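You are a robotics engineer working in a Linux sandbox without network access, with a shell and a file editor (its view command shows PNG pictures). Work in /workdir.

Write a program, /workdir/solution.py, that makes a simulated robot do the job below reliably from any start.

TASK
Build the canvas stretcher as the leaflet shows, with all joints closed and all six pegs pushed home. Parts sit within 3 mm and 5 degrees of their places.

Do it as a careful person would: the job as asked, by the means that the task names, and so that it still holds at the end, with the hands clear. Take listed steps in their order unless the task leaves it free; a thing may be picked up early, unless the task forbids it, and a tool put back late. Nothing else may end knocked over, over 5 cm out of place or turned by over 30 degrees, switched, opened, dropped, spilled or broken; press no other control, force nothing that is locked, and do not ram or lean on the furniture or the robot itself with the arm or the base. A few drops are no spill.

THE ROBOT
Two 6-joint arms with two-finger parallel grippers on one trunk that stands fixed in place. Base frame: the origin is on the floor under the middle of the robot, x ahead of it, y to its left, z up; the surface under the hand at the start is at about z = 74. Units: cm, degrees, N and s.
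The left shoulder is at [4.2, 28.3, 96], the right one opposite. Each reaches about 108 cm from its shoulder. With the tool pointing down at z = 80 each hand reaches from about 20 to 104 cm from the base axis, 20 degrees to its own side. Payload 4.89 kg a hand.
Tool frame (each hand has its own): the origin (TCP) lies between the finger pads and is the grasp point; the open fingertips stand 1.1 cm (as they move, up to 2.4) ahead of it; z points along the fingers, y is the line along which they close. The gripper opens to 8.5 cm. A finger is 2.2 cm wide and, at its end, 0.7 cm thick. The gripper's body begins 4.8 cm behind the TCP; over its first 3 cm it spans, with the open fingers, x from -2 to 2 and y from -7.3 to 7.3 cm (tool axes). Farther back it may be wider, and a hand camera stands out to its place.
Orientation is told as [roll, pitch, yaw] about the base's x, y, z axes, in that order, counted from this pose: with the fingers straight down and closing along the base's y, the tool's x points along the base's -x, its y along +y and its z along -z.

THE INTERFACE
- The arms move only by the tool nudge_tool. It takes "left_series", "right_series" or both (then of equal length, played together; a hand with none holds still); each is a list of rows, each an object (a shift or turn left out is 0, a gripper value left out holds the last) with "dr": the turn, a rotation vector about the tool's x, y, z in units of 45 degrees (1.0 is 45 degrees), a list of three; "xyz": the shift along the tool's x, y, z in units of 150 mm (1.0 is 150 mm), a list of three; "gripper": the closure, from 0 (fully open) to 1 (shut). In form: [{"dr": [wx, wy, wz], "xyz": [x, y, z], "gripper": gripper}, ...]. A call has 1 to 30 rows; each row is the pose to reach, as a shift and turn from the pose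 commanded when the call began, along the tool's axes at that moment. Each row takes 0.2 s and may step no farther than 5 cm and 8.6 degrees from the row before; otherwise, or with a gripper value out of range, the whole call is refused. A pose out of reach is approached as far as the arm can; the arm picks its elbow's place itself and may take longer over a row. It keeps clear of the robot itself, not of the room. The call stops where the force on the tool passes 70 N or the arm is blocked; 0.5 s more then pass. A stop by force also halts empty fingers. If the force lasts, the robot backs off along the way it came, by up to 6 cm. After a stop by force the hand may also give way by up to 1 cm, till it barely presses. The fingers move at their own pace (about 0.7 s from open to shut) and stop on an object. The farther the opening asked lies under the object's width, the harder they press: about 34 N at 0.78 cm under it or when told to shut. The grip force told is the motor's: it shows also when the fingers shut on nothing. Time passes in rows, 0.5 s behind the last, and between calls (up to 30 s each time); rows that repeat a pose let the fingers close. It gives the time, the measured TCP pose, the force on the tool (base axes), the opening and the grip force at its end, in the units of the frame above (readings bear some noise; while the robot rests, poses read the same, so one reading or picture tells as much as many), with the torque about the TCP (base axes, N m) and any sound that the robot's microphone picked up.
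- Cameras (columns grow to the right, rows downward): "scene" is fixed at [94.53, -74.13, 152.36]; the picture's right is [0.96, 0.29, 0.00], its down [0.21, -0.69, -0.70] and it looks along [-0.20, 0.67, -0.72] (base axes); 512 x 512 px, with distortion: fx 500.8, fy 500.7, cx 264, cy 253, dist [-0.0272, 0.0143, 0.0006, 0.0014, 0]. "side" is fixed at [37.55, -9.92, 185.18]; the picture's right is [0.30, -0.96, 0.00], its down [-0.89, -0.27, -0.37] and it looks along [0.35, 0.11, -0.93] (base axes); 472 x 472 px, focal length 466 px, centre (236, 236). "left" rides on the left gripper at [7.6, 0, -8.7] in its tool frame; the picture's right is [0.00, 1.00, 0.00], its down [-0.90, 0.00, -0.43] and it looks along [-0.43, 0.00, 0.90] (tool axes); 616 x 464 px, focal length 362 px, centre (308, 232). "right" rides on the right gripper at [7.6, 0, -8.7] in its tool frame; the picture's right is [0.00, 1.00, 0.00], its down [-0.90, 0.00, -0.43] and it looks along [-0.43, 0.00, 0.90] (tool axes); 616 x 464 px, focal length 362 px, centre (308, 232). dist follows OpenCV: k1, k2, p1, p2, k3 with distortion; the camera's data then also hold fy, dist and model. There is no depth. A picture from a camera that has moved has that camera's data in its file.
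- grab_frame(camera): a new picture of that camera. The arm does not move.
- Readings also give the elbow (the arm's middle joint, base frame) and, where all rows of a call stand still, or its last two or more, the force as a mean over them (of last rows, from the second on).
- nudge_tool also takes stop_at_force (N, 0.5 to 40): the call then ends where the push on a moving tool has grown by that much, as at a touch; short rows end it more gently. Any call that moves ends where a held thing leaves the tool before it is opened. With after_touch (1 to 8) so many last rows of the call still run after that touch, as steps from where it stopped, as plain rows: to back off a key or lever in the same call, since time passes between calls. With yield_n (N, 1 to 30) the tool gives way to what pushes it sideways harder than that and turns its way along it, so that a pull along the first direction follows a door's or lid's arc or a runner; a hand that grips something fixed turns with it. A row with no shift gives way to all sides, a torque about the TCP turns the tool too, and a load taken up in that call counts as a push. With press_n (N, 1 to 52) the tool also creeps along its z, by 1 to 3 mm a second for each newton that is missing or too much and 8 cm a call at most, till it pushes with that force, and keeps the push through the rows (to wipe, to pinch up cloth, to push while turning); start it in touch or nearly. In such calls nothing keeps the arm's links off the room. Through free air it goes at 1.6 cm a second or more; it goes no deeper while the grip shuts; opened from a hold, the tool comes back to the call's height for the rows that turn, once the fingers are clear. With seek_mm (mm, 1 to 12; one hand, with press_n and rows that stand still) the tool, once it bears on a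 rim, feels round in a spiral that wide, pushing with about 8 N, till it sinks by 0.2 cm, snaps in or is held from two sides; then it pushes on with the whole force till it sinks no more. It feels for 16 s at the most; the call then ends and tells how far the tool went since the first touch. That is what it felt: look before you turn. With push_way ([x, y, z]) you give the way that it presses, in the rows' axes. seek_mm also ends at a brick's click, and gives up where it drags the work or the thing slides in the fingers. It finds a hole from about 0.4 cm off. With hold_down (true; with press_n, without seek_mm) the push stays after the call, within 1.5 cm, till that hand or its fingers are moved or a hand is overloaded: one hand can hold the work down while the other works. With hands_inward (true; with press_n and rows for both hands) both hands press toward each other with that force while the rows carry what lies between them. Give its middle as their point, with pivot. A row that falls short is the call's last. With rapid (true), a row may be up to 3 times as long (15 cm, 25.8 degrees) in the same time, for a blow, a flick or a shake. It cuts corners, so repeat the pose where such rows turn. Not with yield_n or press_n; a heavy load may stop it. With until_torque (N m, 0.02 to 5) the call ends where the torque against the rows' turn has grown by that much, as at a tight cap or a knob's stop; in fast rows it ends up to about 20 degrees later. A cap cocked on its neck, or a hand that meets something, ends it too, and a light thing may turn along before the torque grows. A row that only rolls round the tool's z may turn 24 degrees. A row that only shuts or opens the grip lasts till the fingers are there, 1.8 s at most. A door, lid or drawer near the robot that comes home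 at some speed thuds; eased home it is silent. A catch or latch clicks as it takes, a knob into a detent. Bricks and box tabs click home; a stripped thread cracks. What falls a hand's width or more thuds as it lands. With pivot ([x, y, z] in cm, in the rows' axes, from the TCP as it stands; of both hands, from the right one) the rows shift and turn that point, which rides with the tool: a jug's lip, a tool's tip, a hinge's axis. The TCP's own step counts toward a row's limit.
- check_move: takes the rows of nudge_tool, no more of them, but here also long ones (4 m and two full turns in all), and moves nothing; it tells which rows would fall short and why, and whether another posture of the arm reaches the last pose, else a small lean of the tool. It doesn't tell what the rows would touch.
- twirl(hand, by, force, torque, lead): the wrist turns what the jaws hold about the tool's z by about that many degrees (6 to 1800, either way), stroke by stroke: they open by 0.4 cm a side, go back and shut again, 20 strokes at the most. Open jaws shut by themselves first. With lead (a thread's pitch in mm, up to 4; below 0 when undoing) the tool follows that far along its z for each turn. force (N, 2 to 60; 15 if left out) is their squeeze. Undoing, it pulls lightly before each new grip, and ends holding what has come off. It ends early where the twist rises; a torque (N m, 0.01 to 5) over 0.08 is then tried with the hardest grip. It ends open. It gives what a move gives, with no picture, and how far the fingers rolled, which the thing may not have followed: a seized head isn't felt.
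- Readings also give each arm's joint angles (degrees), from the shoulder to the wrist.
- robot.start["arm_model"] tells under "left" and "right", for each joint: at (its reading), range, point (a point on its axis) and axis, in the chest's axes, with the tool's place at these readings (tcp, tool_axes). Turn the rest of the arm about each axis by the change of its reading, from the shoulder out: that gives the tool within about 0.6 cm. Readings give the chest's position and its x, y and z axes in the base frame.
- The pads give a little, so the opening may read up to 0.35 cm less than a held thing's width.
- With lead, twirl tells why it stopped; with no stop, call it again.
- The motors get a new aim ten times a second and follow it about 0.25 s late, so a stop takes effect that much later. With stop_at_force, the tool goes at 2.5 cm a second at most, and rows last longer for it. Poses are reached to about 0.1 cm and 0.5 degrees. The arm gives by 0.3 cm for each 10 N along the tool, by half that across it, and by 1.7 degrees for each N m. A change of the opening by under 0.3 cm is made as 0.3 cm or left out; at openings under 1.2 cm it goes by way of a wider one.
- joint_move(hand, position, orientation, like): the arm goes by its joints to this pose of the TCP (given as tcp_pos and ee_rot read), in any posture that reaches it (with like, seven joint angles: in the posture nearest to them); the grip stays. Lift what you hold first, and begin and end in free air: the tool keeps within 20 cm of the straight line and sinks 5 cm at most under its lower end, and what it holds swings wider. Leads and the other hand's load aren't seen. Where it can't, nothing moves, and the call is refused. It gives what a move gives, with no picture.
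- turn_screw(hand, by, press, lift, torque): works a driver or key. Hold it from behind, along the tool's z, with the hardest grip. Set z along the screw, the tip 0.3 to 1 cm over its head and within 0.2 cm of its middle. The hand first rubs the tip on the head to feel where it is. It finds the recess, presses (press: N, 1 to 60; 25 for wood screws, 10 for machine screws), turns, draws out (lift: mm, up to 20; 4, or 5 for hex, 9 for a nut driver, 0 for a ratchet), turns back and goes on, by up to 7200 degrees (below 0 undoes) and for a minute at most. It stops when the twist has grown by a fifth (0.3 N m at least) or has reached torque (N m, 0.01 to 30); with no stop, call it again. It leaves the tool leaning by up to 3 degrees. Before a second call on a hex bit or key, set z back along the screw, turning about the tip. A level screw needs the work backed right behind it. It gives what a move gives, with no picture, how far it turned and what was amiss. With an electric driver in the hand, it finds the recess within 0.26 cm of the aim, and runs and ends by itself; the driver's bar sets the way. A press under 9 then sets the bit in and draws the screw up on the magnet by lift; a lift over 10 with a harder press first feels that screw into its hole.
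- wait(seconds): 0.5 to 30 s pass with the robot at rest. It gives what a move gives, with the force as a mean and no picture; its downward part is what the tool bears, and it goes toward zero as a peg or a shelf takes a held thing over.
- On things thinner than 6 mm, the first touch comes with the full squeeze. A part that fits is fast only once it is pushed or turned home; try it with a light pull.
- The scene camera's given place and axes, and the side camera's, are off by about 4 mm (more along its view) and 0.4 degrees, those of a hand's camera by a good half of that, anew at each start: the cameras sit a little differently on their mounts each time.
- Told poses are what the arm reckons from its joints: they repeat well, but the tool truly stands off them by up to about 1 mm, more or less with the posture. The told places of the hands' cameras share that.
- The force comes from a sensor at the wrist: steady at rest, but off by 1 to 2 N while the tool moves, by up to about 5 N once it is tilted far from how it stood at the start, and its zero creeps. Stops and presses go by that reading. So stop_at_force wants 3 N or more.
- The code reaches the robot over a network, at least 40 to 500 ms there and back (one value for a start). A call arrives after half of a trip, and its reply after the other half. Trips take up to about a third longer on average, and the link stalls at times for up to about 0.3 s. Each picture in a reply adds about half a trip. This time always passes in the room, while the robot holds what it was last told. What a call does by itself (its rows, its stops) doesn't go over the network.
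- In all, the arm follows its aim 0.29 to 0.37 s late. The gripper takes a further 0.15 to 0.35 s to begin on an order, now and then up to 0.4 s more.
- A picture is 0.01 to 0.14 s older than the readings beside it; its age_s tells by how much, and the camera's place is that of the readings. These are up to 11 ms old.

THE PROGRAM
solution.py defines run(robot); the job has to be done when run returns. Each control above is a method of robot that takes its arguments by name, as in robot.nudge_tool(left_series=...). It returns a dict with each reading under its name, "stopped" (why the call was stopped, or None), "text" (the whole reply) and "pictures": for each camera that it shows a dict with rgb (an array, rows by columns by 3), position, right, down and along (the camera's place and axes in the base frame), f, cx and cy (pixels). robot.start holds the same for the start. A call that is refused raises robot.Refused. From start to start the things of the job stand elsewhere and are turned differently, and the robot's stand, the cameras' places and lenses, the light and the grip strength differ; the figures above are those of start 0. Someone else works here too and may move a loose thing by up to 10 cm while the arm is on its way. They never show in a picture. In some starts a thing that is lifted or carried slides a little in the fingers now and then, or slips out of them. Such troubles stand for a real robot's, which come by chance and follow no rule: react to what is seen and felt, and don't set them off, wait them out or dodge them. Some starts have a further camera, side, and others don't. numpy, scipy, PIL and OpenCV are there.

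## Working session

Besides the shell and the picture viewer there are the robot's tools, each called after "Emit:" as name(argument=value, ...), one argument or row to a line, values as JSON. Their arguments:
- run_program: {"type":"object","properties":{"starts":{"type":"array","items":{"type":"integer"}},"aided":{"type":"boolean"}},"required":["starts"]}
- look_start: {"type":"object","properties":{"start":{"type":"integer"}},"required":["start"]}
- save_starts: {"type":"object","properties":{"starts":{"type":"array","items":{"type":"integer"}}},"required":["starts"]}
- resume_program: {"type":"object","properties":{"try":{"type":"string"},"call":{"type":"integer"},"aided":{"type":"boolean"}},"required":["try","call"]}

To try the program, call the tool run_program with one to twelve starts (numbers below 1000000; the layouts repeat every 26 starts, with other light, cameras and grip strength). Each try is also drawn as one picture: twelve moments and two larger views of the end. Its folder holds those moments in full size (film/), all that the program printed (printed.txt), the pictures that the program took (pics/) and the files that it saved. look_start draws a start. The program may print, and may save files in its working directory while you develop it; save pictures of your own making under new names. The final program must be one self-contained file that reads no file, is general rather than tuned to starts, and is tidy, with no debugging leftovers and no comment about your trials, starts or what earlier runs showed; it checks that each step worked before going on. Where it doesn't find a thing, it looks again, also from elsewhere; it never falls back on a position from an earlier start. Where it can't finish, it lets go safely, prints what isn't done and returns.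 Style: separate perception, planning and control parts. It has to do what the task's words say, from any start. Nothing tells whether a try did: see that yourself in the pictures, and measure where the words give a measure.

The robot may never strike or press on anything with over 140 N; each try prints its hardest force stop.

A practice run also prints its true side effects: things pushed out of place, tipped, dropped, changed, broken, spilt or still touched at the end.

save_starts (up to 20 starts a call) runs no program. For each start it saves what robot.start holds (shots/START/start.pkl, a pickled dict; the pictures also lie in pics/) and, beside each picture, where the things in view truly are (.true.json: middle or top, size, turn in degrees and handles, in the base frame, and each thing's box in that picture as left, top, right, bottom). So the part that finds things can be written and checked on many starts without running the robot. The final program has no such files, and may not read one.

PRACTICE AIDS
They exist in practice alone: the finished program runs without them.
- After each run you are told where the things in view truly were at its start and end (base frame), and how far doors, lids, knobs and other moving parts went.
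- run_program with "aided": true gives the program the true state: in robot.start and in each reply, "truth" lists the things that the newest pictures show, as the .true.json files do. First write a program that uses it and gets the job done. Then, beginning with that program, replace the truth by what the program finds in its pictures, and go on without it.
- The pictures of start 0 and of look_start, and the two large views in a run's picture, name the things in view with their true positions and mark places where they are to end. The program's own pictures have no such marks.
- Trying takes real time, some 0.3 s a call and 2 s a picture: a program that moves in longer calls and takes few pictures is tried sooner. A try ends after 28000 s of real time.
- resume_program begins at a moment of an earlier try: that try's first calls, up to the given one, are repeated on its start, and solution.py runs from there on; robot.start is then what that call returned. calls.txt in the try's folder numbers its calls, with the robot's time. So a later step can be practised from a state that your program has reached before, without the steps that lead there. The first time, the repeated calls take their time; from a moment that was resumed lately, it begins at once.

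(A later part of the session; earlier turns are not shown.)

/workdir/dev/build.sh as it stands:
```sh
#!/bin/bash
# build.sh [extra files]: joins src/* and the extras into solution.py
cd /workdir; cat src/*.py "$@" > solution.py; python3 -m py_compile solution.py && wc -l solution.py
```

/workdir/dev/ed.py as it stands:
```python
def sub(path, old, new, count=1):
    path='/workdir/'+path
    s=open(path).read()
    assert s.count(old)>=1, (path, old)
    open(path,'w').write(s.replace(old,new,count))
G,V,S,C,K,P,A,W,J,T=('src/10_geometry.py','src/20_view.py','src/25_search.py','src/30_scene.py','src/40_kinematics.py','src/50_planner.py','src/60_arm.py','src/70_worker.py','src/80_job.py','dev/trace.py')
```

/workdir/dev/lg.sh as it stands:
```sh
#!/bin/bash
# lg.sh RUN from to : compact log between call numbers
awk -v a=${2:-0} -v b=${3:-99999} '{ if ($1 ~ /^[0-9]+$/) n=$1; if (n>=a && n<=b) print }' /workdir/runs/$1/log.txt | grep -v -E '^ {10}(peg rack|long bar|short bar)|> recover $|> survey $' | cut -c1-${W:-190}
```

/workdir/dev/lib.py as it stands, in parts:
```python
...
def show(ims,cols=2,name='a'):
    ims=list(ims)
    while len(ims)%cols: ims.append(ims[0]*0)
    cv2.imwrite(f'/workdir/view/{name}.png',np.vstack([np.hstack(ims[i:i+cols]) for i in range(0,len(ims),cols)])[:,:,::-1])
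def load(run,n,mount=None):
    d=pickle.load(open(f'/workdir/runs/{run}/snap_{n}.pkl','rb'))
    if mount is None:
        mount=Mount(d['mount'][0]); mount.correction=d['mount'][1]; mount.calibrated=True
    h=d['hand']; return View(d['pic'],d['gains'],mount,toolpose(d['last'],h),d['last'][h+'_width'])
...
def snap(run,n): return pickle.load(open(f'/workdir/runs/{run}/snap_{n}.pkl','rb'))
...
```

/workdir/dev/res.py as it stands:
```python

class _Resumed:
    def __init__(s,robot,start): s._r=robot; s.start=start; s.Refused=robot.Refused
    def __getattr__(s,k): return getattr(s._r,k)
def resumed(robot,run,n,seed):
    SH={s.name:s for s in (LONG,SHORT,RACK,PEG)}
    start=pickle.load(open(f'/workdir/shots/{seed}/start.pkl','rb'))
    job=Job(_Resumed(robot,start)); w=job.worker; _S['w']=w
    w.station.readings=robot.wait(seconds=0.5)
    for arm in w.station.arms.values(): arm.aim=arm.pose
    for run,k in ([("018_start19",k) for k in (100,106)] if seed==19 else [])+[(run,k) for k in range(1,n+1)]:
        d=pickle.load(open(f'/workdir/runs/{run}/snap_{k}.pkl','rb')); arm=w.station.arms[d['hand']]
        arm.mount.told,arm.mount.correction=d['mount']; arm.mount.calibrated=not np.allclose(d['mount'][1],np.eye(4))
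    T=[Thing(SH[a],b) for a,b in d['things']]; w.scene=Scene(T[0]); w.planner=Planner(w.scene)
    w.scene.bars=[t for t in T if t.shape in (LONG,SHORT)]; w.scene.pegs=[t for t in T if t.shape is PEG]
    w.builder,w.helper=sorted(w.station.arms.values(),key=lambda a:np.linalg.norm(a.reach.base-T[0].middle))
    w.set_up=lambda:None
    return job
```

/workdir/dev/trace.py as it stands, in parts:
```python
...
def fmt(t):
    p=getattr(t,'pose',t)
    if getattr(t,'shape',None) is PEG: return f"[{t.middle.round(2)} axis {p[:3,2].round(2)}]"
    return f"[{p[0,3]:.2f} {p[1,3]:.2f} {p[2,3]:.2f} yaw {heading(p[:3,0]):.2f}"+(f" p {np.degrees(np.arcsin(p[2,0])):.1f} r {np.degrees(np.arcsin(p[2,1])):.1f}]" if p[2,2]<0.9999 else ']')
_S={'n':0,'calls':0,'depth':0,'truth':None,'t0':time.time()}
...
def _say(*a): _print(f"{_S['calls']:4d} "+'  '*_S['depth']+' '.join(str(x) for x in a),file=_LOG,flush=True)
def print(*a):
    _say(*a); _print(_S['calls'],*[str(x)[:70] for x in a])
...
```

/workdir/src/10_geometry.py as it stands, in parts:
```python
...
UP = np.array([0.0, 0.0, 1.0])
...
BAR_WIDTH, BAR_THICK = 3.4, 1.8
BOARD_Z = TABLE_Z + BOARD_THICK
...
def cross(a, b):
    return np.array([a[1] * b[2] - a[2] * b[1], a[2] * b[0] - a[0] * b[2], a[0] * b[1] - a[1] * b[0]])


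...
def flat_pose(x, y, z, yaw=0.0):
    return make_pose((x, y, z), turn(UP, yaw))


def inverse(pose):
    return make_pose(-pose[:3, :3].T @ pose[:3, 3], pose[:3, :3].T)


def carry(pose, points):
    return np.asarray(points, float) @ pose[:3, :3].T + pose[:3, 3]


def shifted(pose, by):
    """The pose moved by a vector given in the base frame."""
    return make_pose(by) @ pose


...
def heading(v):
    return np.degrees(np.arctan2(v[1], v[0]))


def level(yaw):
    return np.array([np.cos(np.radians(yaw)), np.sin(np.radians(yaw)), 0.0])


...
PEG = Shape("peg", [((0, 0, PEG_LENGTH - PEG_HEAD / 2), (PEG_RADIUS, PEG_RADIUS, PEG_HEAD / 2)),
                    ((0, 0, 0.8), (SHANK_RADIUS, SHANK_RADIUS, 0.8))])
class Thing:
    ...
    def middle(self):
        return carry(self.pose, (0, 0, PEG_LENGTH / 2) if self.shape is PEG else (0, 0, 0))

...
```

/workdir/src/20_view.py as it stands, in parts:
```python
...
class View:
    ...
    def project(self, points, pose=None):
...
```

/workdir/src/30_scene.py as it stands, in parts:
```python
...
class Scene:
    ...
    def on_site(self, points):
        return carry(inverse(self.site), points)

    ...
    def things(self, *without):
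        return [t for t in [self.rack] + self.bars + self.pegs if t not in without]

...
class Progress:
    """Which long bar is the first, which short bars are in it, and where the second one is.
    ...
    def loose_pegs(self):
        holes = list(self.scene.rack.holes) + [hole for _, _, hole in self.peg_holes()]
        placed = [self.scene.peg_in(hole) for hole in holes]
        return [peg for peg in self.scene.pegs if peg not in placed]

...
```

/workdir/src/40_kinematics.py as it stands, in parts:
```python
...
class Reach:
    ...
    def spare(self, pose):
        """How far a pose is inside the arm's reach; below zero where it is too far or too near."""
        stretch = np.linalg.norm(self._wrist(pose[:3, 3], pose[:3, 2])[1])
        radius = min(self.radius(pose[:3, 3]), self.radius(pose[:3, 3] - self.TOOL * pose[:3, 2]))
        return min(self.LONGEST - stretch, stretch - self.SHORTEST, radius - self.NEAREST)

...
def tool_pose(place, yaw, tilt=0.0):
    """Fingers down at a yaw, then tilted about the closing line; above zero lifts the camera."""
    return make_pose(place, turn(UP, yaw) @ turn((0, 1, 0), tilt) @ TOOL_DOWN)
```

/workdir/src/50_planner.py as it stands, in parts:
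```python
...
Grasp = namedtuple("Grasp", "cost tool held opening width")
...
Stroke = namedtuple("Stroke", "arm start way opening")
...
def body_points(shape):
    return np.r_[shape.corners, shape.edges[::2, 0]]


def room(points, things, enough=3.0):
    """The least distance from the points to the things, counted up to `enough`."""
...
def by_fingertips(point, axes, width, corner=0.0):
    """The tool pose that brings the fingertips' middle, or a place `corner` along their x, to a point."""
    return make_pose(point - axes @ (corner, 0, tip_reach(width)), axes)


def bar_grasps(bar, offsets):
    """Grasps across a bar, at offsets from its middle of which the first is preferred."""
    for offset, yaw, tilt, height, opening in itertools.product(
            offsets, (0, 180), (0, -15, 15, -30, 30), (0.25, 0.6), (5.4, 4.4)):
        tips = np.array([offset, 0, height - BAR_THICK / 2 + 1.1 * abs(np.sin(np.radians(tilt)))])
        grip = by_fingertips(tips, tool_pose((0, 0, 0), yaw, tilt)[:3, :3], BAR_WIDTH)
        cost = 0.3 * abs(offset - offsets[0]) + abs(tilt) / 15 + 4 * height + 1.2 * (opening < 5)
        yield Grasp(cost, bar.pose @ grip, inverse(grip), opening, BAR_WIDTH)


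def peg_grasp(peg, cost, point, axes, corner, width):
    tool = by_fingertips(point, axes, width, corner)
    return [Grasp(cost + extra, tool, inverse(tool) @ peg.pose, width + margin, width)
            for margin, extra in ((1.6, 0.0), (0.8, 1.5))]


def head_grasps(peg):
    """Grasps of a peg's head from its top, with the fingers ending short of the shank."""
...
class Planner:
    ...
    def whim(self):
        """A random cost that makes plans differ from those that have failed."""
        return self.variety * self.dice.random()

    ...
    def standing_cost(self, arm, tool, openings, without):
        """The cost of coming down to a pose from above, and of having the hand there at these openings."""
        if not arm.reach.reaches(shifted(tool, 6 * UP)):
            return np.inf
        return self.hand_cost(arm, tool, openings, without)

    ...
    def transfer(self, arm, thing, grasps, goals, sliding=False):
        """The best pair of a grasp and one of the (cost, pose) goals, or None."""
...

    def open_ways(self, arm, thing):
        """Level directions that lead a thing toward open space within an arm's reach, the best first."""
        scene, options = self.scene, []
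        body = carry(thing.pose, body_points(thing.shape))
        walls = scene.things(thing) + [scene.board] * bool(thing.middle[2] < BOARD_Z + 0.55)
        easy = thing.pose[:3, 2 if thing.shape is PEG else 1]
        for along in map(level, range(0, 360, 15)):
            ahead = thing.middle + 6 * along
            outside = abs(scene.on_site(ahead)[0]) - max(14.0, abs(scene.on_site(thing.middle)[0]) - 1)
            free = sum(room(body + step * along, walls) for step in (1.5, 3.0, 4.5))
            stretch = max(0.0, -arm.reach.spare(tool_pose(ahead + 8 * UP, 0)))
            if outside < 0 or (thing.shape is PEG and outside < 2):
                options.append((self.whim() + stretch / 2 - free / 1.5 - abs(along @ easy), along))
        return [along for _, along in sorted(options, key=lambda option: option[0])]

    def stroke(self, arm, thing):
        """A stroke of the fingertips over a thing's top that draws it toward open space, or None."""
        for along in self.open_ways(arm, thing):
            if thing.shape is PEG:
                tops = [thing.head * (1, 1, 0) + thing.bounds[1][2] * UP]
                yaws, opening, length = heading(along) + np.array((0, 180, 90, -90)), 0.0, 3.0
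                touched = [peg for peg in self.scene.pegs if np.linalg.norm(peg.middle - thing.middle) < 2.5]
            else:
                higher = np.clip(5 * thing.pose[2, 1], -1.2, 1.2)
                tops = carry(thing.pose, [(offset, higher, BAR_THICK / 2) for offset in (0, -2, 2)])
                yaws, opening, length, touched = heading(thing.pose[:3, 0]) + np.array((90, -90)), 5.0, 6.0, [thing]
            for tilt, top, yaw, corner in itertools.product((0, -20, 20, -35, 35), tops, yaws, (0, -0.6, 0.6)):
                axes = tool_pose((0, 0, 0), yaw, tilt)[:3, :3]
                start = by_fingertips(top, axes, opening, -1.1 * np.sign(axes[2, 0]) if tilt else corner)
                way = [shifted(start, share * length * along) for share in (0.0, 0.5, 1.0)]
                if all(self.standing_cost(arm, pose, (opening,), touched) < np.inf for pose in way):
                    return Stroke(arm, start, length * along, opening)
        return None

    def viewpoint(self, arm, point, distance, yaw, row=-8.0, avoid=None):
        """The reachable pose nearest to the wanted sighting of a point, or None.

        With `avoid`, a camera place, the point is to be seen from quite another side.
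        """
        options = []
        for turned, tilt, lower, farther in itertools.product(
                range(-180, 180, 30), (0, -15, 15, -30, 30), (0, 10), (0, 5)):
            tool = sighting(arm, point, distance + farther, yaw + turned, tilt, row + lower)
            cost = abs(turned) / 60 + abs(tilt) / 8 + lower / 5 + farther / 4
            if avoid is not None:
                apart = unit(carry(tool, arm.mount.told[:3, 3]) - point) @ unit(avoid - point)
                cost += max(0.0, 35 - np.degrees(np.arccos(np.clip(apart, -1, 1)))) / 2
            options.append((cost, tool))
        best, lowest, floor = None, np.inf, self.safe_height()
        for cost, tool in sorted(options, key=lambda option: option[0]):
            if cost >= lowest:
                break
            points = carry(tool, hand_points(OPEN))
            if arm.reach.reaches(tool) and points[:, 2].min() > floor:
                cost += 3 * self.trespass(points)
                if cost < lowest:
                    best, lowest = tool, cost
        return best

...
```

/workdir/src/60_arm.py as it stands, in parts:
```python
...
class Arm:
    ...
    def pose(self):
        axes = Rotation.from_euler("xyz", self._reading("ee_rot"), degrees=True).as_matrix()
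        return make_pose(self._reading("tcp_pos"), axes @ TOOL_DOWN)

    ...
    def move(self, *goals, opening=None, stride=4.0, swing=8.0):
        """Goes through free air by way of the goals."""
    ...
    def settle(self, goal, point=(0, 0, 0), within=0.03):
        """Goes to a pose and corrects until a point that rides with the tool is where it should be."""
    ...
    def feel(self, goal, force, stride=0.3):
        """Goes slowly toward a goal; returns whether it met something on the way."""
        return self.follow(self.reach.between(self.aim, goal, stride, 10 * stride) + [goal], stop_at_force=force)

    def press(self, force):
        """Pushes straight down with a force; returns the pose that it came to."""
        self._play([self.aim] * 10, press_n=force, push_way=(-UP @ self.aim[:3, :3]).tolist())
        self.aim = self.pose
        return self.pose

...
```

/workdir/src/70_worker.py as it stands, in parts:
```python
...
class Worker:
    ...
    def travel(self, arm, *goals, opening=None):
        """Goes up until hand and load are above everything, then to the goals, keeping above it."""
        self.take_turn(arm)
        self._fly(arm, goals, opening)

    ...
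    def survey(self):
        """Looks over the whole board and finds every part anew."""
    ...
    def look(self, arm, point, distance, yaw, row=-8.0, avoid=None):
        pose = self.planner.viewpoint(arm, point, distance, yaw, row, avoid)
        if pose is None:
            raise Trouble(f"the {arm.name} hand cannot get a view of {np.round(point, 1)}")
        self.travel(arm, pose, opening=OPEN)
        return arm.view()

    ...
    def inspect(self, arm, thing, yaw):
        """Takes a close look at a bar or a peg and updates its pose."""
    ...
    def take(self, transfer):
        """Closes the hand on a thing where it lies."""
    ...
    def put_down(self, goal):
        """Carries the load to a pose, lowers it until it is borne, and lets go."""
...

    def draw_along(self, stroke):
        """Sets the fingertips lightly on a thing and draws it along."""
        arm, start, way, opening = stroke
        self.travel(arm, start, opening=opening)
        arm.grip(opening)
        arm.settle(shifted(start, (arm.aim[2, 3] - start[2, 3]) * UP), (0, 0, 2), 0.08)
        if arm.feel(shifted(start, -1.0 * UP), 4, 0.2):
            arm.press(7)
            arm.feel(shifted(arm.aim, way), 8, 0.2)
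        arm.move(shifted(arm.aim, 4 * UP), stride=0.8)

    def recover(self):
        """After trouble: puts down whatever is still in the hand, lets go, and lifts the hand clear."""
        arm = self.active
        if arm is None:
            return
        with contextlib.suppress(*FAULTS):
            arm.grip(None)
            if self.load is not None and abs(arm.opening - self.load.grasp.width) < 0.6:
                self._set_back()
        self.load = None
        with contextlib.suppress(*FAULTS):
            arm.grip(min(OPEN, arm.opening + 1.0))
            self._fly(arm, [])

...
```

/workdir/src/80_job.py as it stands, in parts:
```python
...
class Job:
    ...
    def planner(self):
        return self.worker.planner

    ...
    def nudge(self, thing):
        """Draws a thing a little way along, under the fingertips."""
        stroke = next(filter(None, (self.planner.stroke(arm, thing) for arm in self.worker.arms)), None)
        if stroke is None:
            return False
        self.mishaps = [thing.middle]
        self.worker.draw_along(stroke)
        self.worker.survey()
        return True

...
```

```bash
cd /workdir; dev/lg.sh 022_start19; tail -3 runs/021_start19/calls.txt
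```

```text
   4 < inspect #2 right peg [[ 84.67 -17.39  75.6 ] axis [-0.82  0.57  0.  ]] err [ 0.07 -0.09  0.  ] tilt 90
   4 variant 0 0 0 [([84.6, -17.3, 75.6], -124.0, 90)]
   7 · right {'stop_at_force': 4} stopped in row 17 (rig dF [ 0.  -0.6  0.8] miss [-0.004 -0.008  0.92 ] w 0.0 
   7 > press 6 at [ 84.01 -16.94  78.65]
   8   · right {'press_n': 6}  dF [-0.4  0.1  4.8] miss [ 0.01  0.01 -0.02] w 0.0 
   8 < press #2 [ 84.02 -16.93  78.63] F [-0.4  0.3  5.7]
   9 [ 83.87 -16.82  78.61] [ 1.8 -0.9  5.2]
  10 [ 83.65 -16.69  78.62] [ 1.6 -1.5  7.2]
  11 [ 83.34 -16.47  78.6 ] [ 1.8 -2.   7.5]
  12 [ 83.1  -16.26  78.61] [ 2.2 -1.2  6.9]
  13 [ 82.85 -16.08  78.64] [ 1.1 -0.9  5.3]
  14 [([84.4, -17.2, 75.7], -50.0, 96)]
  16 [([84.4, -17.2, 75.6], 144.0, 90)]
  20 < inspect #6 right peg [[ 84.47 -17.27  75.6 ] axis [-0.82  0.57  0.  ]] err [ 0.07 -0.07  0.  ] tilt 90
  20 variant 0 90 0 [([84.4, -17.2, 75.6], 144.0, 90)]
  27 · right {'stop_at_force': 4} stopped in row 19 (rig dF [-0.4  0.4  0.4] miss [ 0.059 -0.037  0.9  ] w 0.0 
  27 > press 6 at [ 83.87 -16.85  78.63]
  28   · right {'press_n': 6}  dF [-2.  -0.5  7. ] miss [ 0.03  0.04 -0.01] w 0.0 
  28 < press #6 [ 83.9  -16.81  78.62] F [-2.3  0.5  7.4]
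  29 [ 83.74 -16.73  78.63] [ 1.8 -1.7  6.8]
  30 [ 83.47 -16.55  78.64] [ 1.6 -1.4  7.6]
  31 [ 83.14 -16.3   78.66] [1.  0.2 7.1]
  32 [ 82.84 -16.12  78.67] [-0.1  0.1  6.6]
  33 [ 82.59 -15.93  78.62] [-1.8  0.7  6.4]
  34 [([83.7, -16.7, 76.2], -33.0, 133)]
  36 [([84.6, -17.3, 75.6], 57.0, 90)]
  40 < inspect #10 right peg [[ 84.66 -17.38  75.6 ] axis [-0.83  0.56  0.  ]] err [ 0.06 -0.08  0.  ] tilt 90
  40 variant 20 0 0 [([84.6, -17.3, 75.6], 57.0, 90)]
  47 · right {'stop_at_force': 4} stopped in row 18 (rig dF [-0.4  0.3  1.2] miss [-0.034 -0.041  0.92 ] w 0.0 
  47 > press 6 at [ 83.79 -16.86  78.88]
  48   · right {'press_n': 6}  dF [-1.3 -0.6  5. ] miss [ 0.01  0.   -0.04] w 0.0 
  48 < press #10 [ 83.8  -16.86  78.84] F [-2.2  1.   6.1]
  49 [ 83.68 -16.74  78.88] [0.4 0.3 6.9]
  50 [ 83.37 -16.55  78.89] [-0.5  1.6  6.5]
  51 [ 83.08 -16.26  78.82] [-1.4  1.6  4.7]
  52 [ 82.81 -16.22  78.52] [-0.3  0.8 -0.3]
  53 [ 82.52 -16.01  78.54] [-0.3  1.4  0.3]
  54 [([84.9, -17.5, 75.6], 171.0, 90)]
  56 [([84.9, -17.5, 75.6], 171.0, 90)]
  60 < inspect #14 right peg [[ 84.96 -17.58  75.6 ] axis [-0.83  0.56  0.  ]] err [ 0.06 -0.08  0.  ] tilt 90
  60 variant 0 0 90 [([84.9, -17.5, 75.6], 171.0, 90)]
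  67 · right {'stop_at_force': 4} stopped in row 17 (rig dF [-0.3 -0.9  1.5] miss [ 0.011 -0.034  0.9  ] w 0.0 
  67 > press 6 at [ 84.31 -17.16  78.63]
  68   · right {'press_n': 6}  dF [-1.3 -0.1  4.7] miss [ 0.    0.01 -0.01] w 0.0 
  68 < press #14 [ 84.31 -17.15  78.62] F [-1.4  0.   6.2]
  69 [ 84.17 -17.37  78.66] [0.3 0.5 6.3]
  70 [ 83.95 -17.69  78.65] [-0.4 -1.2  5.9]
  71 [ 83.84 -17.83  78.63] [1.4 1.6 6. ]
  72 [ 83.64 -18.12  78.66] [ 0.4 -0.2  6.7]
  73 [ 83.51 -18.35  78.6 ] [0.4 0.1 5.7]
  74 [([84.5, -18.1, 75.6], 56.0, 90)]
  76 [([84.5, -18.1, 75.6], 56.0, 90)]
552 1153.5 s grab_frame
553 1155.4 s nudge_tool
554 1155.5 s grab_frame
```

```bash
cd /workdir/dev; cat > /tmp/e.py <<'E'
from ed import *
s=open('/workdir/'+P).read()
a=s.index('    def open_ways('); b=s.index('    def viewpoint(')
s=s[:a]+'''    def open_ways(self, arm, thing):
        """Level directions that lead a thing toward open space within an arm's reach, the best first."""
        scene, options = self.scene, []
        body = carry(thing.pose, body_points(thing.shape))
        walls = scene.things(thing) + [scene.board] * bool(thing.middle[2] < BOARD_Z + 0.55)
        limit = max(14.0, abs(scene.on_site(thing.middle)[0]) + (1 if thing.shape is PEG else -1))
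        for yaw in range(0, 360, 15 if thing.shape is PEG else 180):
            along = level(heading(thing.pose[:3, 1]) + yaw)
            ahead = thing.middle + 5 * along
            free = [room(body + step * along, walls) for step in (1.5, 3.0, 4.5)]
            stretch = max(0.0, -arm.reach.spare(tool_pose(ahead + 8 * UP, 0)))
            if abs(scene.on_site(ahead)[0]) < limit and free[0] > -0.2:
                options.append((self.whim() + stretch / 2 - 2 * np.mean(free), along))
        return [along for _, along in sorted(options, key=lambda option: option[0])]

    def stroke(self, arm, thing):
        """A stroke of the fingertips that moves a thing toward open space, or None.

        The fingertips push from behind the thing, or, where they cannot get there, bear on its top.
        """
        is_peg = thing.shape is PEG
        opening, length = (0.0, 3.0) if is_peg else (5.0, 6.0)
        moved = [thing] + [peg for peg in self.scene.pegs if np.linalg.norm(peg.middle - thing.middle) < 2.5]
        body, centre = carry(thing.pose, body_points(thing.shape)), thing.head if is_peg else thing.middle
        for on_top, along in itertools.product((False, True), self.open_ways(arm, thing)):
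            if on_top and is_peg and abs(along @ thing.pose[:3, 2]) > 0.5:
                continue
            for tilt, spin, aside in itertools.product((0, -20, 20, -32, 32), (0, 180, 90, -90)[:2 + 2 * is_peg], (0, -1, 1)):
                axes = tool_pose((0, 0, 0), heading(along) + spin, tilt)[:3, :3]
                gap = 0.0 if on_top else 1.7 - ((body - centre) @ along).min()
                height = thing.bounds[1][2] - 0.4 if on_top else max(thing.bounds[0][2], thing.middle[2] - 0.7) + 0.25
                point = centre * (1, 1, 0) - gap * along + aside * (0.5 if is_peg else 2) * cross(UP, along) + height * UP
                start = by_fingertips(point, axes, opening, -1.1 * np.sign(tilt and axes[2, 0]))
                way = (length + 1.2 * (not on_top)) * along
                checks = [(start, moved * on_top), (shifted(start, way / 2), moved), (shifted(start, way), moved)]
                if all(self.standing_cost(arm, pose, (opening,), without) < np.inf for pose, without in checks):
                    return Stroke(arm, start, way, opening)
        return None

'''+s[b:]
a=s.index('def bar_grasps'); b=s.index('def peg_grasp(')
s=s[:a]+'''def bar_grasps(bar, offsets):
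    """Grasps across a bar, at offsets from its middle of which the first is preferred.

    A bar that leans sideways can also be taken with upright fingers, from edge to edge.
    """
    frames = [(bar.pose, BAR_WIDTH, 0.0)]
    if abs(bar.pose[2, 1]) > 0.15:
        frames.append((flat_pose(*bar.middle, heading(bar.pose[:3, 0])), BAR_WIDTH + 0.35, 6.0))
    for (frame, width, extra), offset, yaw, tilt, height, margin in itertools.product(
            frames, offsets, (0, 180), (0, -15, 15, -30, 30), (0.25, 0.6), (2.0, 1.0)):
        tips = np.array([offset, 0, height - BAR_THICK / 2 + 1.1 * abs(np.sin(np.radians(tilt)))])
        grip = by_fingertips(tips, tool_pose((0, 0, 0), yaw, tilt)[:3, :3], width)
        cost = extra + 0.3 * abs(offset - offsets[0]) + abs(tilt) / 15 + 4 * height + 1.2 * (margin < 2)
        yield Grasp(cost, frame @ grip, inverse(grip), width + margin, width)


'''+s[b:]
open('/workdir/'+P,'w').write(s)
s=open('/workdir/'+W).read()
a=s.index('    def draw_along('); b=s.index('    def recover(')
s=s[:a]+'''    def draw_along(self, stroke):
        """Lowers the fingertips, lets them bear lightly on whatever they meet, and moves them along."""
        arm, start, way, opening = stroke
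        self.travel(arm, start, opening=opening)
        arm.grip(opening)
        arm.settle(shifted(start, (arm.aim[2, 3] - start[2, 3]) * UP), (0, 0, 2), 0.08)
        if arm.feel(start, 4, 0.2):
            arm.press(6)
        arm.feel(shifted(arm.aim, way), 10, 0.2)
        arm.move(shifted(arm.aim, 4 * UP - 0.4 * way), stride=0.8)

'''+s[b:]
open('/workdir/'+W,'w').write(s)
sub(J,'"""Draws a thing a little way along, under the fingertips."""','"""Moves a thing a little way along with the fingertips."""')
E
PYTHONPATH=.:$PYTHONPATH python /tmp/e.py
cat > /tmp/x1.py <<'E'
def tr(k): _say([ (t['centre'],t['yaw'],t['tilt']) for t in _S['truth'] if k in t['name']])
def run(robot):
    job=resumed(robot,'018_start19',51,19); w=job.worker; arm=w.helper
    bar=max(w.scene.bars,key=lambda b:b.middle[0]); _say(fmt(bar))
    st=w.planner.stroke(w.helper,bar); _say(st.start[:3,3],st.start[:3,2],st.way)
    w.draw_along(st)
    w.look(w.helper,bar.middle+st.way,23,0); tr('short')
    arm=w.builder
    peg=min(w.scene.pegs,key=lambda p:p.middle[0]-p.middle[1])
    w.inspect(arm,peg,0)
    t=w.planner.transfer(arm,peg,list(head_grasps(peg)),[(0,flat_pose(84,-20,BOARD_Z,y)) for y in range(0,360,30)])
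    w.take(t); w.put_down(t.goal); w.inspect(arm,peg,0); tr('peg')
    for k in range(3):
        st=w.planner.stroke(arm,peg); _say(fmt(peg),st.start[:3,3],st.start[:3,2],st.way)
        w.draw_along(st); w.survey(); peg=Progress(w.scene).loose_pegs()[0]; _say(fmt(peg))
E
sed -i 's/for k in (100,106)/for k in (51,)/' res.py;  ./build.sh dev/trace.py dev/res.py /tmp/x1.py
```

```text
2453 solution.py
```

Emit:
resume_program(
  try="018_start19",
  call=254,
  aided=true,
)

```text
start 19: the program ran to its end; ended at 735 s after 130 calls; force stops 0; side effects: none; picture: runs/023_start19/film.png
truly, at the start (base frame, cm): long stretcher bar middle [89.0, -25.0, 75.8], turned -90.0 degrees; short stretcher bar middle [79.0, 29.0, 75.8], turned -90.0 degrees; short stretcher bar middle [90.9, 32.1, 75.8], turned 101.0 degrees; short stretcher bar middle [103.1, 27.1, 75.8], turned 93.0 degrees; stretcher peg middle [75.1, -42.1, 76.3], turned -65.0 degrees; stretcher peg middle [83.1, -17.8, 76.3], turned -14.0 degrees; stretcher peg middle [91.2, -13.7, 76.3], turned 18.0 degrees; stretcher peg middle [97.1, -33.1, 76.4], turned 102.0 degrees; stretcher peg middle [85.3, -13.5, 76.3], turned 9.0 degrees; stretcher peg middle [73.5, -33.8, 76.3], turned -78.0 degrees; long stretcher bar middle [88.7, -0.7, 75.8], turned 58.0 degrees; stretcher work board middle [89.0, -1.0, 75.3], turned -90.0 degrees
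truly, at the end (base frame, cm): long stretcher bar middle [82.4, -31.8, 75.8], turned -90.0 degrees; short stretcher bar middle [79.0, 29.0, 75.8], turned -90.0 degrees; short stretcher bar middle [90.9, 32.1, 75.8], turned 101.0 degrees; short stretcher bar middle [96.9, 26.7, 75.8], turned 93.0 degrees; stretcher peg middle [83.0, -40.5, 76.4], turned -60.0 degrees; stretcher peg middle [89.0, -35.5, 76.4], turned -30.0 degrees; stretcher peg middle [95.0, -35.5, 76.4], turned 0.0 degrees; stretcher peg middle [95.1, -40.5, 76.4], turned 97.0 degrees; stretcher peg middle [84.0, -9.2, 76.3], turned 0.0 degrees; stretcher peg middle [88.9, -40.6, 76.4], turned -90.0 degrees; long stretcher bar middle [88.9, 2.4, 75.8], turned 90.0 degrees; stretcher work board middle [89.0, -1.0, 75.3], turned -90.0 degrees
```

```bash
cd /workdir; dev/lg.sh 023_start19
```

```text
   0 [103.02 27.08 75.80 yaw 93.30]
   0 [106.237  27.265  77.707] [ 0.529  0.03  -0.848] [-7.188 -0.414  0.   ]
  13 [([79.0, 29.0, 75.8], -90.0, 0), ([90.9, 32.1, 75.8], 101.0, 0), ([96.9, 26.7, 75.8], 93.0, 0)]
  16 < inspect #2 right peg [[ 83.03 -35.47  76.4 ] axis [-0.  0.  1.]] err [ 0.03  0.03 -0.  ] tilt 0
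  28 < take #2 right w 1.34 open 3.0 cost 3.2 at [ 83.04 -35.47  79.24] yaw 0 lean 0 F [-0.2  0.2 -0.2]
  36 < put_down #2 [84.00 -20.00 74.90 yaw 0.00]
  40 < inspect #4 right peg [[ 84.01 -20.    76.3 ] axis [-0.  0.  1.]] err [ 0.01 -0.    0.  ] tilt 0
  40 [([83.0, -40.5, 76.4], -60.0, 0), ([89.0, -35.5, 76.4], -30.0, 0), ([95.0, -35.5, 76.4], 0.0, 0), ([95.1, -40.5, 76.4], 97.0, 0), ([84.0, -20.0, 76.3], 0.0, 0), ([88.9, -40.6, 76.4], -9
  40 [[ 84.01 -20.    76.3 ] axis [-0.  0.  1.]] [ 84.01  -22.402  78.28 ] [ 0.  0. -1.] [0.  4.2 0. ]
  67 < survey #14 
          [ 84.  -16.4  76.3]/180 [ 89.  -35.5  76.4]/0 [ 95.1 -35.5  76.4]/0 [ 89.  -40.6  76.4]/0 [ 95.1 -40.5  76.4]/0 [ 83.  -40.5  76.4]/0
  67 [[ 83.98 -16.42  76.3 ] axis [ 0.  0. -1.]]
  67 [[ 83.98 -16.42  76.3 ] axis [ 0.  0. -1.]] [ 83.981 -18.816  78.28 ] [ 0.  0. -1.] [0.  4.2 0. ]
  98 < survey #24 
          [ 84.  -12.9  76.3]/180 [ 89.  -35.6  76.4]/0 [ 89.  -40.6  76.4]/0 [ 95.1 -40.6  76.4]/0 [ 95.1 -35.5  76.4]/0 [ 83.  -40.6  76.4]/0
  98 [[ 83.96 -12.85  76.3 ] axis [ 0.  0. -1.]]
  98 [[ 83.96 -12.85  76.3 ] axis [ 0.  0. -1.]] [ 83.96  -15.252  78.28 ] [ 0.  0. -1.] [0.  4.2 0. ]
 129 < survey #34 
          [84.1 -9.3 76.3]/180 [ 89.  -35.5  76.4]/0 [ 95.1 -40.6  76.4]/0 [ 95.1 -35.5  76.4]/0 [ 89.  -40.6  76.4]/0 [ 83.1 -40.6  76.4]/0
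 129 [[84.05 -9.26 76.3 ] axis [ 0.  0. -1.]]
```

```bash
cd /workdir/dev; cat > /tmp/t.py <<'E'
from lib import *
run='023_start19'; ims=[]
for n in [3,4]+list(range(5,15)):
    d=snap(run,n); v=load(run,n)
    tr=[t for t in d['truth'] or [] if 'peg' in t['name'] and t['centre'][1]>-30]
    if tr:
        print(n,tr[0]['centre'],tr[0]['tilt']); p=np.round(v.project(np.array(tr[0]['centre']))).astype(int)
        im=cv2.copyMakeBorder(np.clip(v.rgb,0,255).astype(np.uint8),40,40,40,40,0)[p[1]:p[1]+80,p[0]:p[0]+80]
        if im.shape[:2]==(80,80): ims.append(cv2.resize(im,None,fx=3,fy=3,interpolation=cv2.INTER_CUBIC))
show(ims,4)
E
PYTHONPATH=.:$PYTHONPATH python /tmp/t.py
```

```text
3 [84.0, -20.0, 76.3] 0
4 [84.0, -20.0, 76.3] 0
5 [84.0, -16.4, 76.3] 180
6 [84.0, -16.4, 76.3] 180
7 [84.0, -16.4, 76.3] 180
8 [84.0, -16.4, 76.3] 180
9 [84.0, -16.4, 76.3] 180
10 [84.0, -16.4, 76.3] 180
11 [84.0, -16.4, 76.3] 180
12 [84.0, -16.4, 76.3] 180
13 [84.0, -16.4, 76.3] 180
14 [84.0, -16.4, 76.3] 180
```

View /workdir/view/a.png

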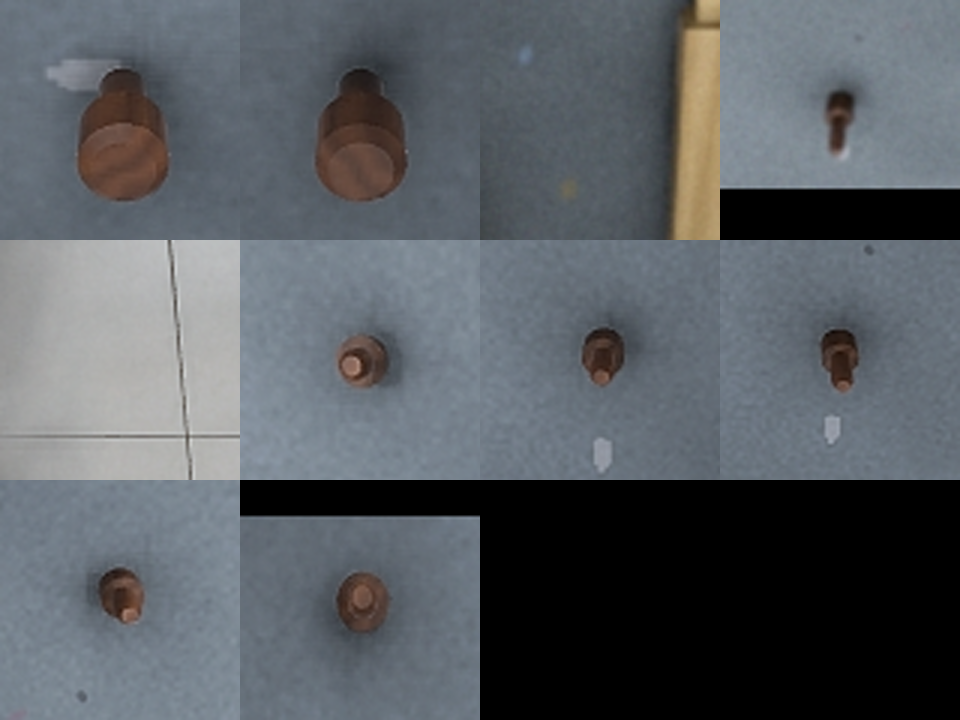

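```bash
cd /workdir/dev; cat > /tmp/x1.py <<'E'
_Job=Job
def Job_(robot):
    global Job
    Job=_Job
    return resumed(robot,'023_start19',34,19)
Job=Job_
E
./build.sh dev/trace.py dev/res.py /tmp/x1.py; tail -1 ../runs/023_start19/calls.txt
```

```text
2444 solution.py
384 734.7 s grab_frame
```

Emit:
resume_program(
  try="023_start19",
  call=384,
  aided=true,
)

```text
start 19: the program ran to its end; ended at 2542 s after 938 calls; force stops 0; side effects: none; picture: runs/024_start19/film.png
truly, at the start (base frame, cm): long stretcher bar middle [89.0, -25.0, 75.8], turned -90.0 degrees; short stretcher bar middle [79.0, 29.0, 75.8], turned -90.0 degrees; short stretcher bar middle [90.9, 32.1, 75.8], turned 101.0 degrees; short stretcher bar middle [103.1, 27.1, 75.8], turned 93.0 degrees; stretcher peg middle [75.1, -42.1, 76.3], turned -65.0 degrees; stretcher peg middle [83.1, -17.8, 76.3], turned -14.0 degrees; stretcher peg middle [91.2, -13.7, 76.3], turned 18.0 degrees; stretcher peg middle [97.1, -33.1, 76.4], turned 102.0 degrees; stretcher peg middle [85.3, -13.5, 76.3], turned 9.0 degrees; stretcher peg middle [73.5, -33.8, 76.3], turned -78.0 degrees; long stretcher bar middle [88.7, -0.7, 75.8], turned 58.0 degrees; stretcher work board middle [89.0, -1.0, 75.3], turned -90.0 degrees
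truly, at the end (base frame, cm): long stretcher bar middle [89.0, -31.8, 75.8], turned -90.0 degrees; short stretcher bar middle [88.9, -21.4, 75.8], turned -89.0 degrees; short stretcher bar middle [75.6, -21.5, 75.8], turned 91.0 degrees; short stretcher bar middle [102.2, -21.4, 75.8], turned 91.0 degrees; stretcher peg middle [75.5, -11.2, 76.5], turned -30.0 degrees; stretcher peg middle [89.1, -31.8, 76.5], turned -30.0 degrees; stretcher peg middle [102.4, -31.7, 76.5], turned -1.0 degrees; stretcher peg middle [102.1, -11.0, 76.5], turned 106.0 degrees; stretcher peg middle [75.8, -31.8, 76.5], turned -14.0 degrees; stretcher peg middle [88.8, -11.1, 76.5], turned -76.0 degrees; long stretcher bar middle [88.8, -11.1, 75.8], turned 90.0 degrees
171 Looking again: things are not where they were
298 Looking again: a short bar is not seen where it should be
325 Looking again: a short bar cannot be gripped before its mortise
364 Looking again: a short bar is not seen where it should be
400 Looking again: a long bar is not seen where it should be
427 Looking again: a short bar cannot be gripped before its mortise
453 Looking again: a short bar cannot be gripped before its mortise
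479 Looking again: a short bar cannot be gripped before its mortise
518 Looking again: a long bar is not seen where it should be
558 Looking again: a long bar is not seen where it should be
847 Looking again: a long bar is not seen where it should be
914 The stretcher is built: all joints are closed and all six pegs are hom
real time 1609
```

```bash
cd /workdir; W=150 dev/lg.sh 024_start19 | grep -v -E "·|press|held peg|line_up" | head -90
```

```text
  22 < survey #10 
          [84.  -9.3 76.3]/180 [ 89.  -35.5  76.4]/0 [ 89.  -40.6  76.4]/0 [ 95.1 -40.6  76.4]/0 [ 95.1 -35.5  76.4]/0 [ 83.  -40.5  76.4]/0
  22 > set_peg peg rack[ 83.005 -35.524  76.6  ]
  22 > make_room peg[[84.04 -9.25 76.3 ] axis [ 0.  0. -1.]]
  22 > lay_out_peg peg[[84.04 -9.25 76.3 ] axis [ 0.  0. -1.]]
  26   < inspect #12 right peg [[84.04 -9.23 76.3 ] axis [ 0.  0. -1.]] err [ 0.04 -0.03  0.  ] tilt 180
  34   < take #12 right w 0.77 open 2.4 cost 0.4 at [84.09 -9.18 78.78] yaw 60 lean 0 F [ 0.1  0.1 -0.3]
  43   < put_down #12 [85.78 -15.14 77.17 yaw -162.54 p 11.4 r -47.7]
  43 > set_peg peg rack[ 83.005 -35.524  76.6  ]
  43 > make_room peg[[ 85.98 -16.21  76.28] axis [ 0.1  -0.76 -0.65]]
  43 > lay_out_peg peg[[ 85.98 -16.21  76.28] axis [ 0.1  -0.76 -0.65]]
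  48   < inspect #14 right peg [[ 86.25 -15.    75.6 ] axis [-0.16 -0.99  0.  ]] err [ 0.05 -0.    0.  ] tilt 90
  56   < take #14 right w 1.41 open 3.0 cost 0.5 at [ 86.12 -15.85  77.58] yaw -99 lean 0 F [-0.4  0.5 -0.2]
  61   < put_down #14 [89.64 -14.42 75.60 yaw -17.91 p 0.0 r 90.0]
  61 > set_peg peg rack[ 83.005 -35.524  76.6  ]
  67   < inspect #16 right peg [[ 89.18 -15.68  75.69] axis [-0.31 -0.95 -0.  ]] err [ 0.08 -0.08  0.09] tilt 90
  73   < take #16 right w 1.41 open 3.0 cost 1.8 at [ 88.53 -17.79  77.55] yaw -108 lean 50 F [-0.2 -0.6  0.2]
  84 > bring short bar[96.85 26.77 75.80 yaw 93.12]
  87   < inspect #18 left short bar [96.83 26.76 75.80 yaw 93.11] err [-0.07  0.06  0.  ] tilt 0
  95   < take #18 left w 3.39 open 4.4 cost 7.1 at [96.56 32.74 77.5 ] yaw -87 lean 0 F [-1.   1.   1.3]
 103   < put_down #18 [85.97 -11.55 75.80 yaw 135.11]
 103 > bring short bar[85.93 -11.57 75.80 yaw 134.80]
 107   < inspect #19 right short bar [85.98 -11.62 75.80 yaw 134.92] err [-0.02 -0.02 -0.  ] tilt 0
 113   < take #19 right w 3.39 open 5.4 cost 2.5 at [ 87.45 -13.13  77.69] yaw -45 lean 15 F [-0.4  1.2 -0.1]
 122   < put_down #19 [95.66 -16.85 75.80 yaw 90.09]
 122 > join_short 1
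 137   < take #20 right w 3.39 open 5.4 cost 2.3 at [ 95.62 -23.06  77.71] yaw -270 lean 15 F [-0.2  0.4 -0.4]
 149 < join_short #24 A [-6.64 1.71 75.80 yaw 0.02] rack [89.02 -38.05 76.60 yaw 0.11] gaps {1: -0.015}
 149 > seat_first [82.37 -31.86 75.80 yaw 0.12][89.00 -31.82 75.80 yaw 0.11]
 151   < inspect #25 right long bar [82.39 -31.86 75.80 yaw 0.06] err [-0.01 -0.06  0.  ] tilt 0
 161   < take #26 right w 3.39 open 5.4 cost 5.1 at [ 70.9  -31.86  77.47] yaw -0 lean 0 F [ 0.1  1.  -0.1]
 171 Looking again: things are not where they were
 171 > recover w 8.51 
 195 < survey #38 
          [ 95.1 -40.6  76.4]/0 [ 83.  -40.6  76.4]/0 [ 89.  -40.6  76.4]/0 [ 83.  -35.6  76.4]/0 [ 89.  -35.6  76.4]/0 [ 95.1 -35.5  76.4]/0
 195 > bring short bar[78.94 29.05 75.80 yaw 89.96]
 197   < inspect #39 right short bar [79.06 28.98 75.80 yaw 90.09] err [ 0.06 -0.02 -0.  ] tilt 0
 203   < take #39 right w 3.39 open 5.4 cost 4.6 at [79.1  23.28 77.72] yaw -270 lean 30 F [-0.5  0.4  0.3]
 209   < put_down #39 [88.90 -16.78 75.80 yaw 90.43]
 209 > join_short 0
 224   < take #40 right w 3.39 open 5.4 cost 1.0 at [ 88.87 -23.25  77.45] yaw -269 lean 0 F [-0.2  0.2  0.1]
 241 < join_short #46 A [-0.06 1.78 75.80 yaw 0.24] rack [89.02 -38.06 76.60 yaw 0.16] gaps {0: 0.01, 1: 0.241}
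 241 > bring short bar[90.90 32.18 75.80 yaw 100.37]
 244   < inspect #47 left short bar [90.84 32.13 75.80 yaw 100.42] err [-0.06  0.03  0.  ] tilt 0
 254   < take #47 left w 3.39 open 5.4 cost 1.0 at [90.84 32.11 77.48] yaw -79 lean 0 F [0.  0.9 0.7]
 260   < put_down #47 [76.96 -13.60 75.80 yaw 90.16]
 260 > bring short bar[77.00 -13.62 75.80 yaw 90.30]
 265   < inspect #48 right short bar [77.01 -13.67 75.80 yaw 90.32] err [0.01 0.03 0.  ] tilt 0
 273   < take #48 right w 3.39 open 5.4 cost 1.0 at [ 77.06 -13.69  77.51] yaw -270 lean 0 F [ 0.1 -0.3  0. ]
 282   < put_down #48 [75.55 -16.92 75.80 yaw 90.40]
 282 > join_short -1
 297   < take #49 right w 3.39 open 5.4 cost 1.0 at [ 75.62 -23.37  77.48] yaw -270 lean 0 F [0.2 0.8 0. ]
 298 Looking again: a short bar is not seen where it should be
 298 > recover w 3.39 
 323 < survey #60 
          [ 89.  -40.7  76.4]/0 [ 95.1 -40.6  76.4]/0 [ 83.  -35.6  76.4]/0 [ 83.  -40.6  76.4]/0 [ 89.  -35.6  76.4]/0 [ 95.  -35.6  76.4]/0
 323 > join_short 1
 325 Looking again: a short bar cannot be gripped before its mortise
 325 > recover w 8.48 
 349 < survey #71 
          [ 89.  -35.5  76.4]/0 [ 83.1 -35.5  76.4]/0 [ 95.  -35.5  76.4]/0 [ 95.1 -40.6  76.4]/0 [ 89.  -40.6  76.4]/0 [ 83.  -40.6  76.4]/0
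 349 > join_short -1
 363   < take #72 right w 3.39 open 5.4 cost 1.8 at [ 75.65 -23.37  77.44] yaw -270 lean 0 F [0.  0.5 0.2]
 364 Looking again: a short bar is not seen where it should be
 364 > recover w 3.39 
 389 < survey #83 
          [ 83.1 -35.5  76.4]/0 [ 95.1 -35.5  76.4]/0 [ 95.1 -40.5  76.4]/0 [ 89.  -35.5  76.4]/0 [ 89.  -40.6  76.4]/0 [ 83.  -40.5  76.4]/0
 389 > join_short -1
 399   < take #84 right w 3.39 open 5.4 cost 1.9 at [ 75.62 -22.32  77.45] yaw -269 lean 0 F [-0.3  0.5  0.5]
 400 Looking again: a long bar is not seen where it should be
 400 > recover w 3.39 
 425 < survey #95 
          [ 89.  -35.5  76.4]/0 [ 83.1 -35.6  76.4]/0 [ 95.1 -35.5  76.4]/0 [ 95.1 -40.6  76.4]/0 [ 89.  -40.6  76.4]/0 [ 83.1 -40.6  76.4]/0
 425 > join_short 1
 427 Looking again: a short bar cannot be gripped before its mortise
 427 > recover w 8.51 
 451 < survey #106 
          [ 83.1 -35.5  76.4]/0 [ 89.  -40.6  76.4]/0 [ 95.1 -40.6  76.4]/0 [ 89.  -35.5  76.4]/0 [ 95.1 -35.5  76.4]/0 [ 83.1 -40.6  76.4]/0
 451 > join_short 1
 453 Looking again: a short bar cannot be gripped before its mortise
 453 > recover w 8.51 
 477 < survey #117 
          [ 89.  -35.5  76.4]/0 [ 83.1 -35.6  76.4]/0 [ 95.1 -40.5  76.4]/0 [ 95.1 -35.5  76.4]/0 [ 89.  -40.6  76.4]/0 [ 83.1 -40.5  76.4]/0
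 477 > join_short 1
 479 Looking again: a short bar cannot be gripped before its mortise
 479 > recover w 8.51 
 503 < survey #128 
          [ 89.  -35.5  76.4]/0 [ 83.1 -35.5  76.4]/0 [ 95.1 -40.5  76.4]/0 [ 95.1 -35.5  76.4]/0 [ 89.  -40.6  76.4]/0 [ 83.  -40.5  76.4]/0
 503 > join_short -1
 517   < take #129 right w 3.39 open 5.4 cost 2.7 at [ 75.56 -21.68  77.76] yaw -269 lean 15 F [-0.7 -0.1  2.5]
```

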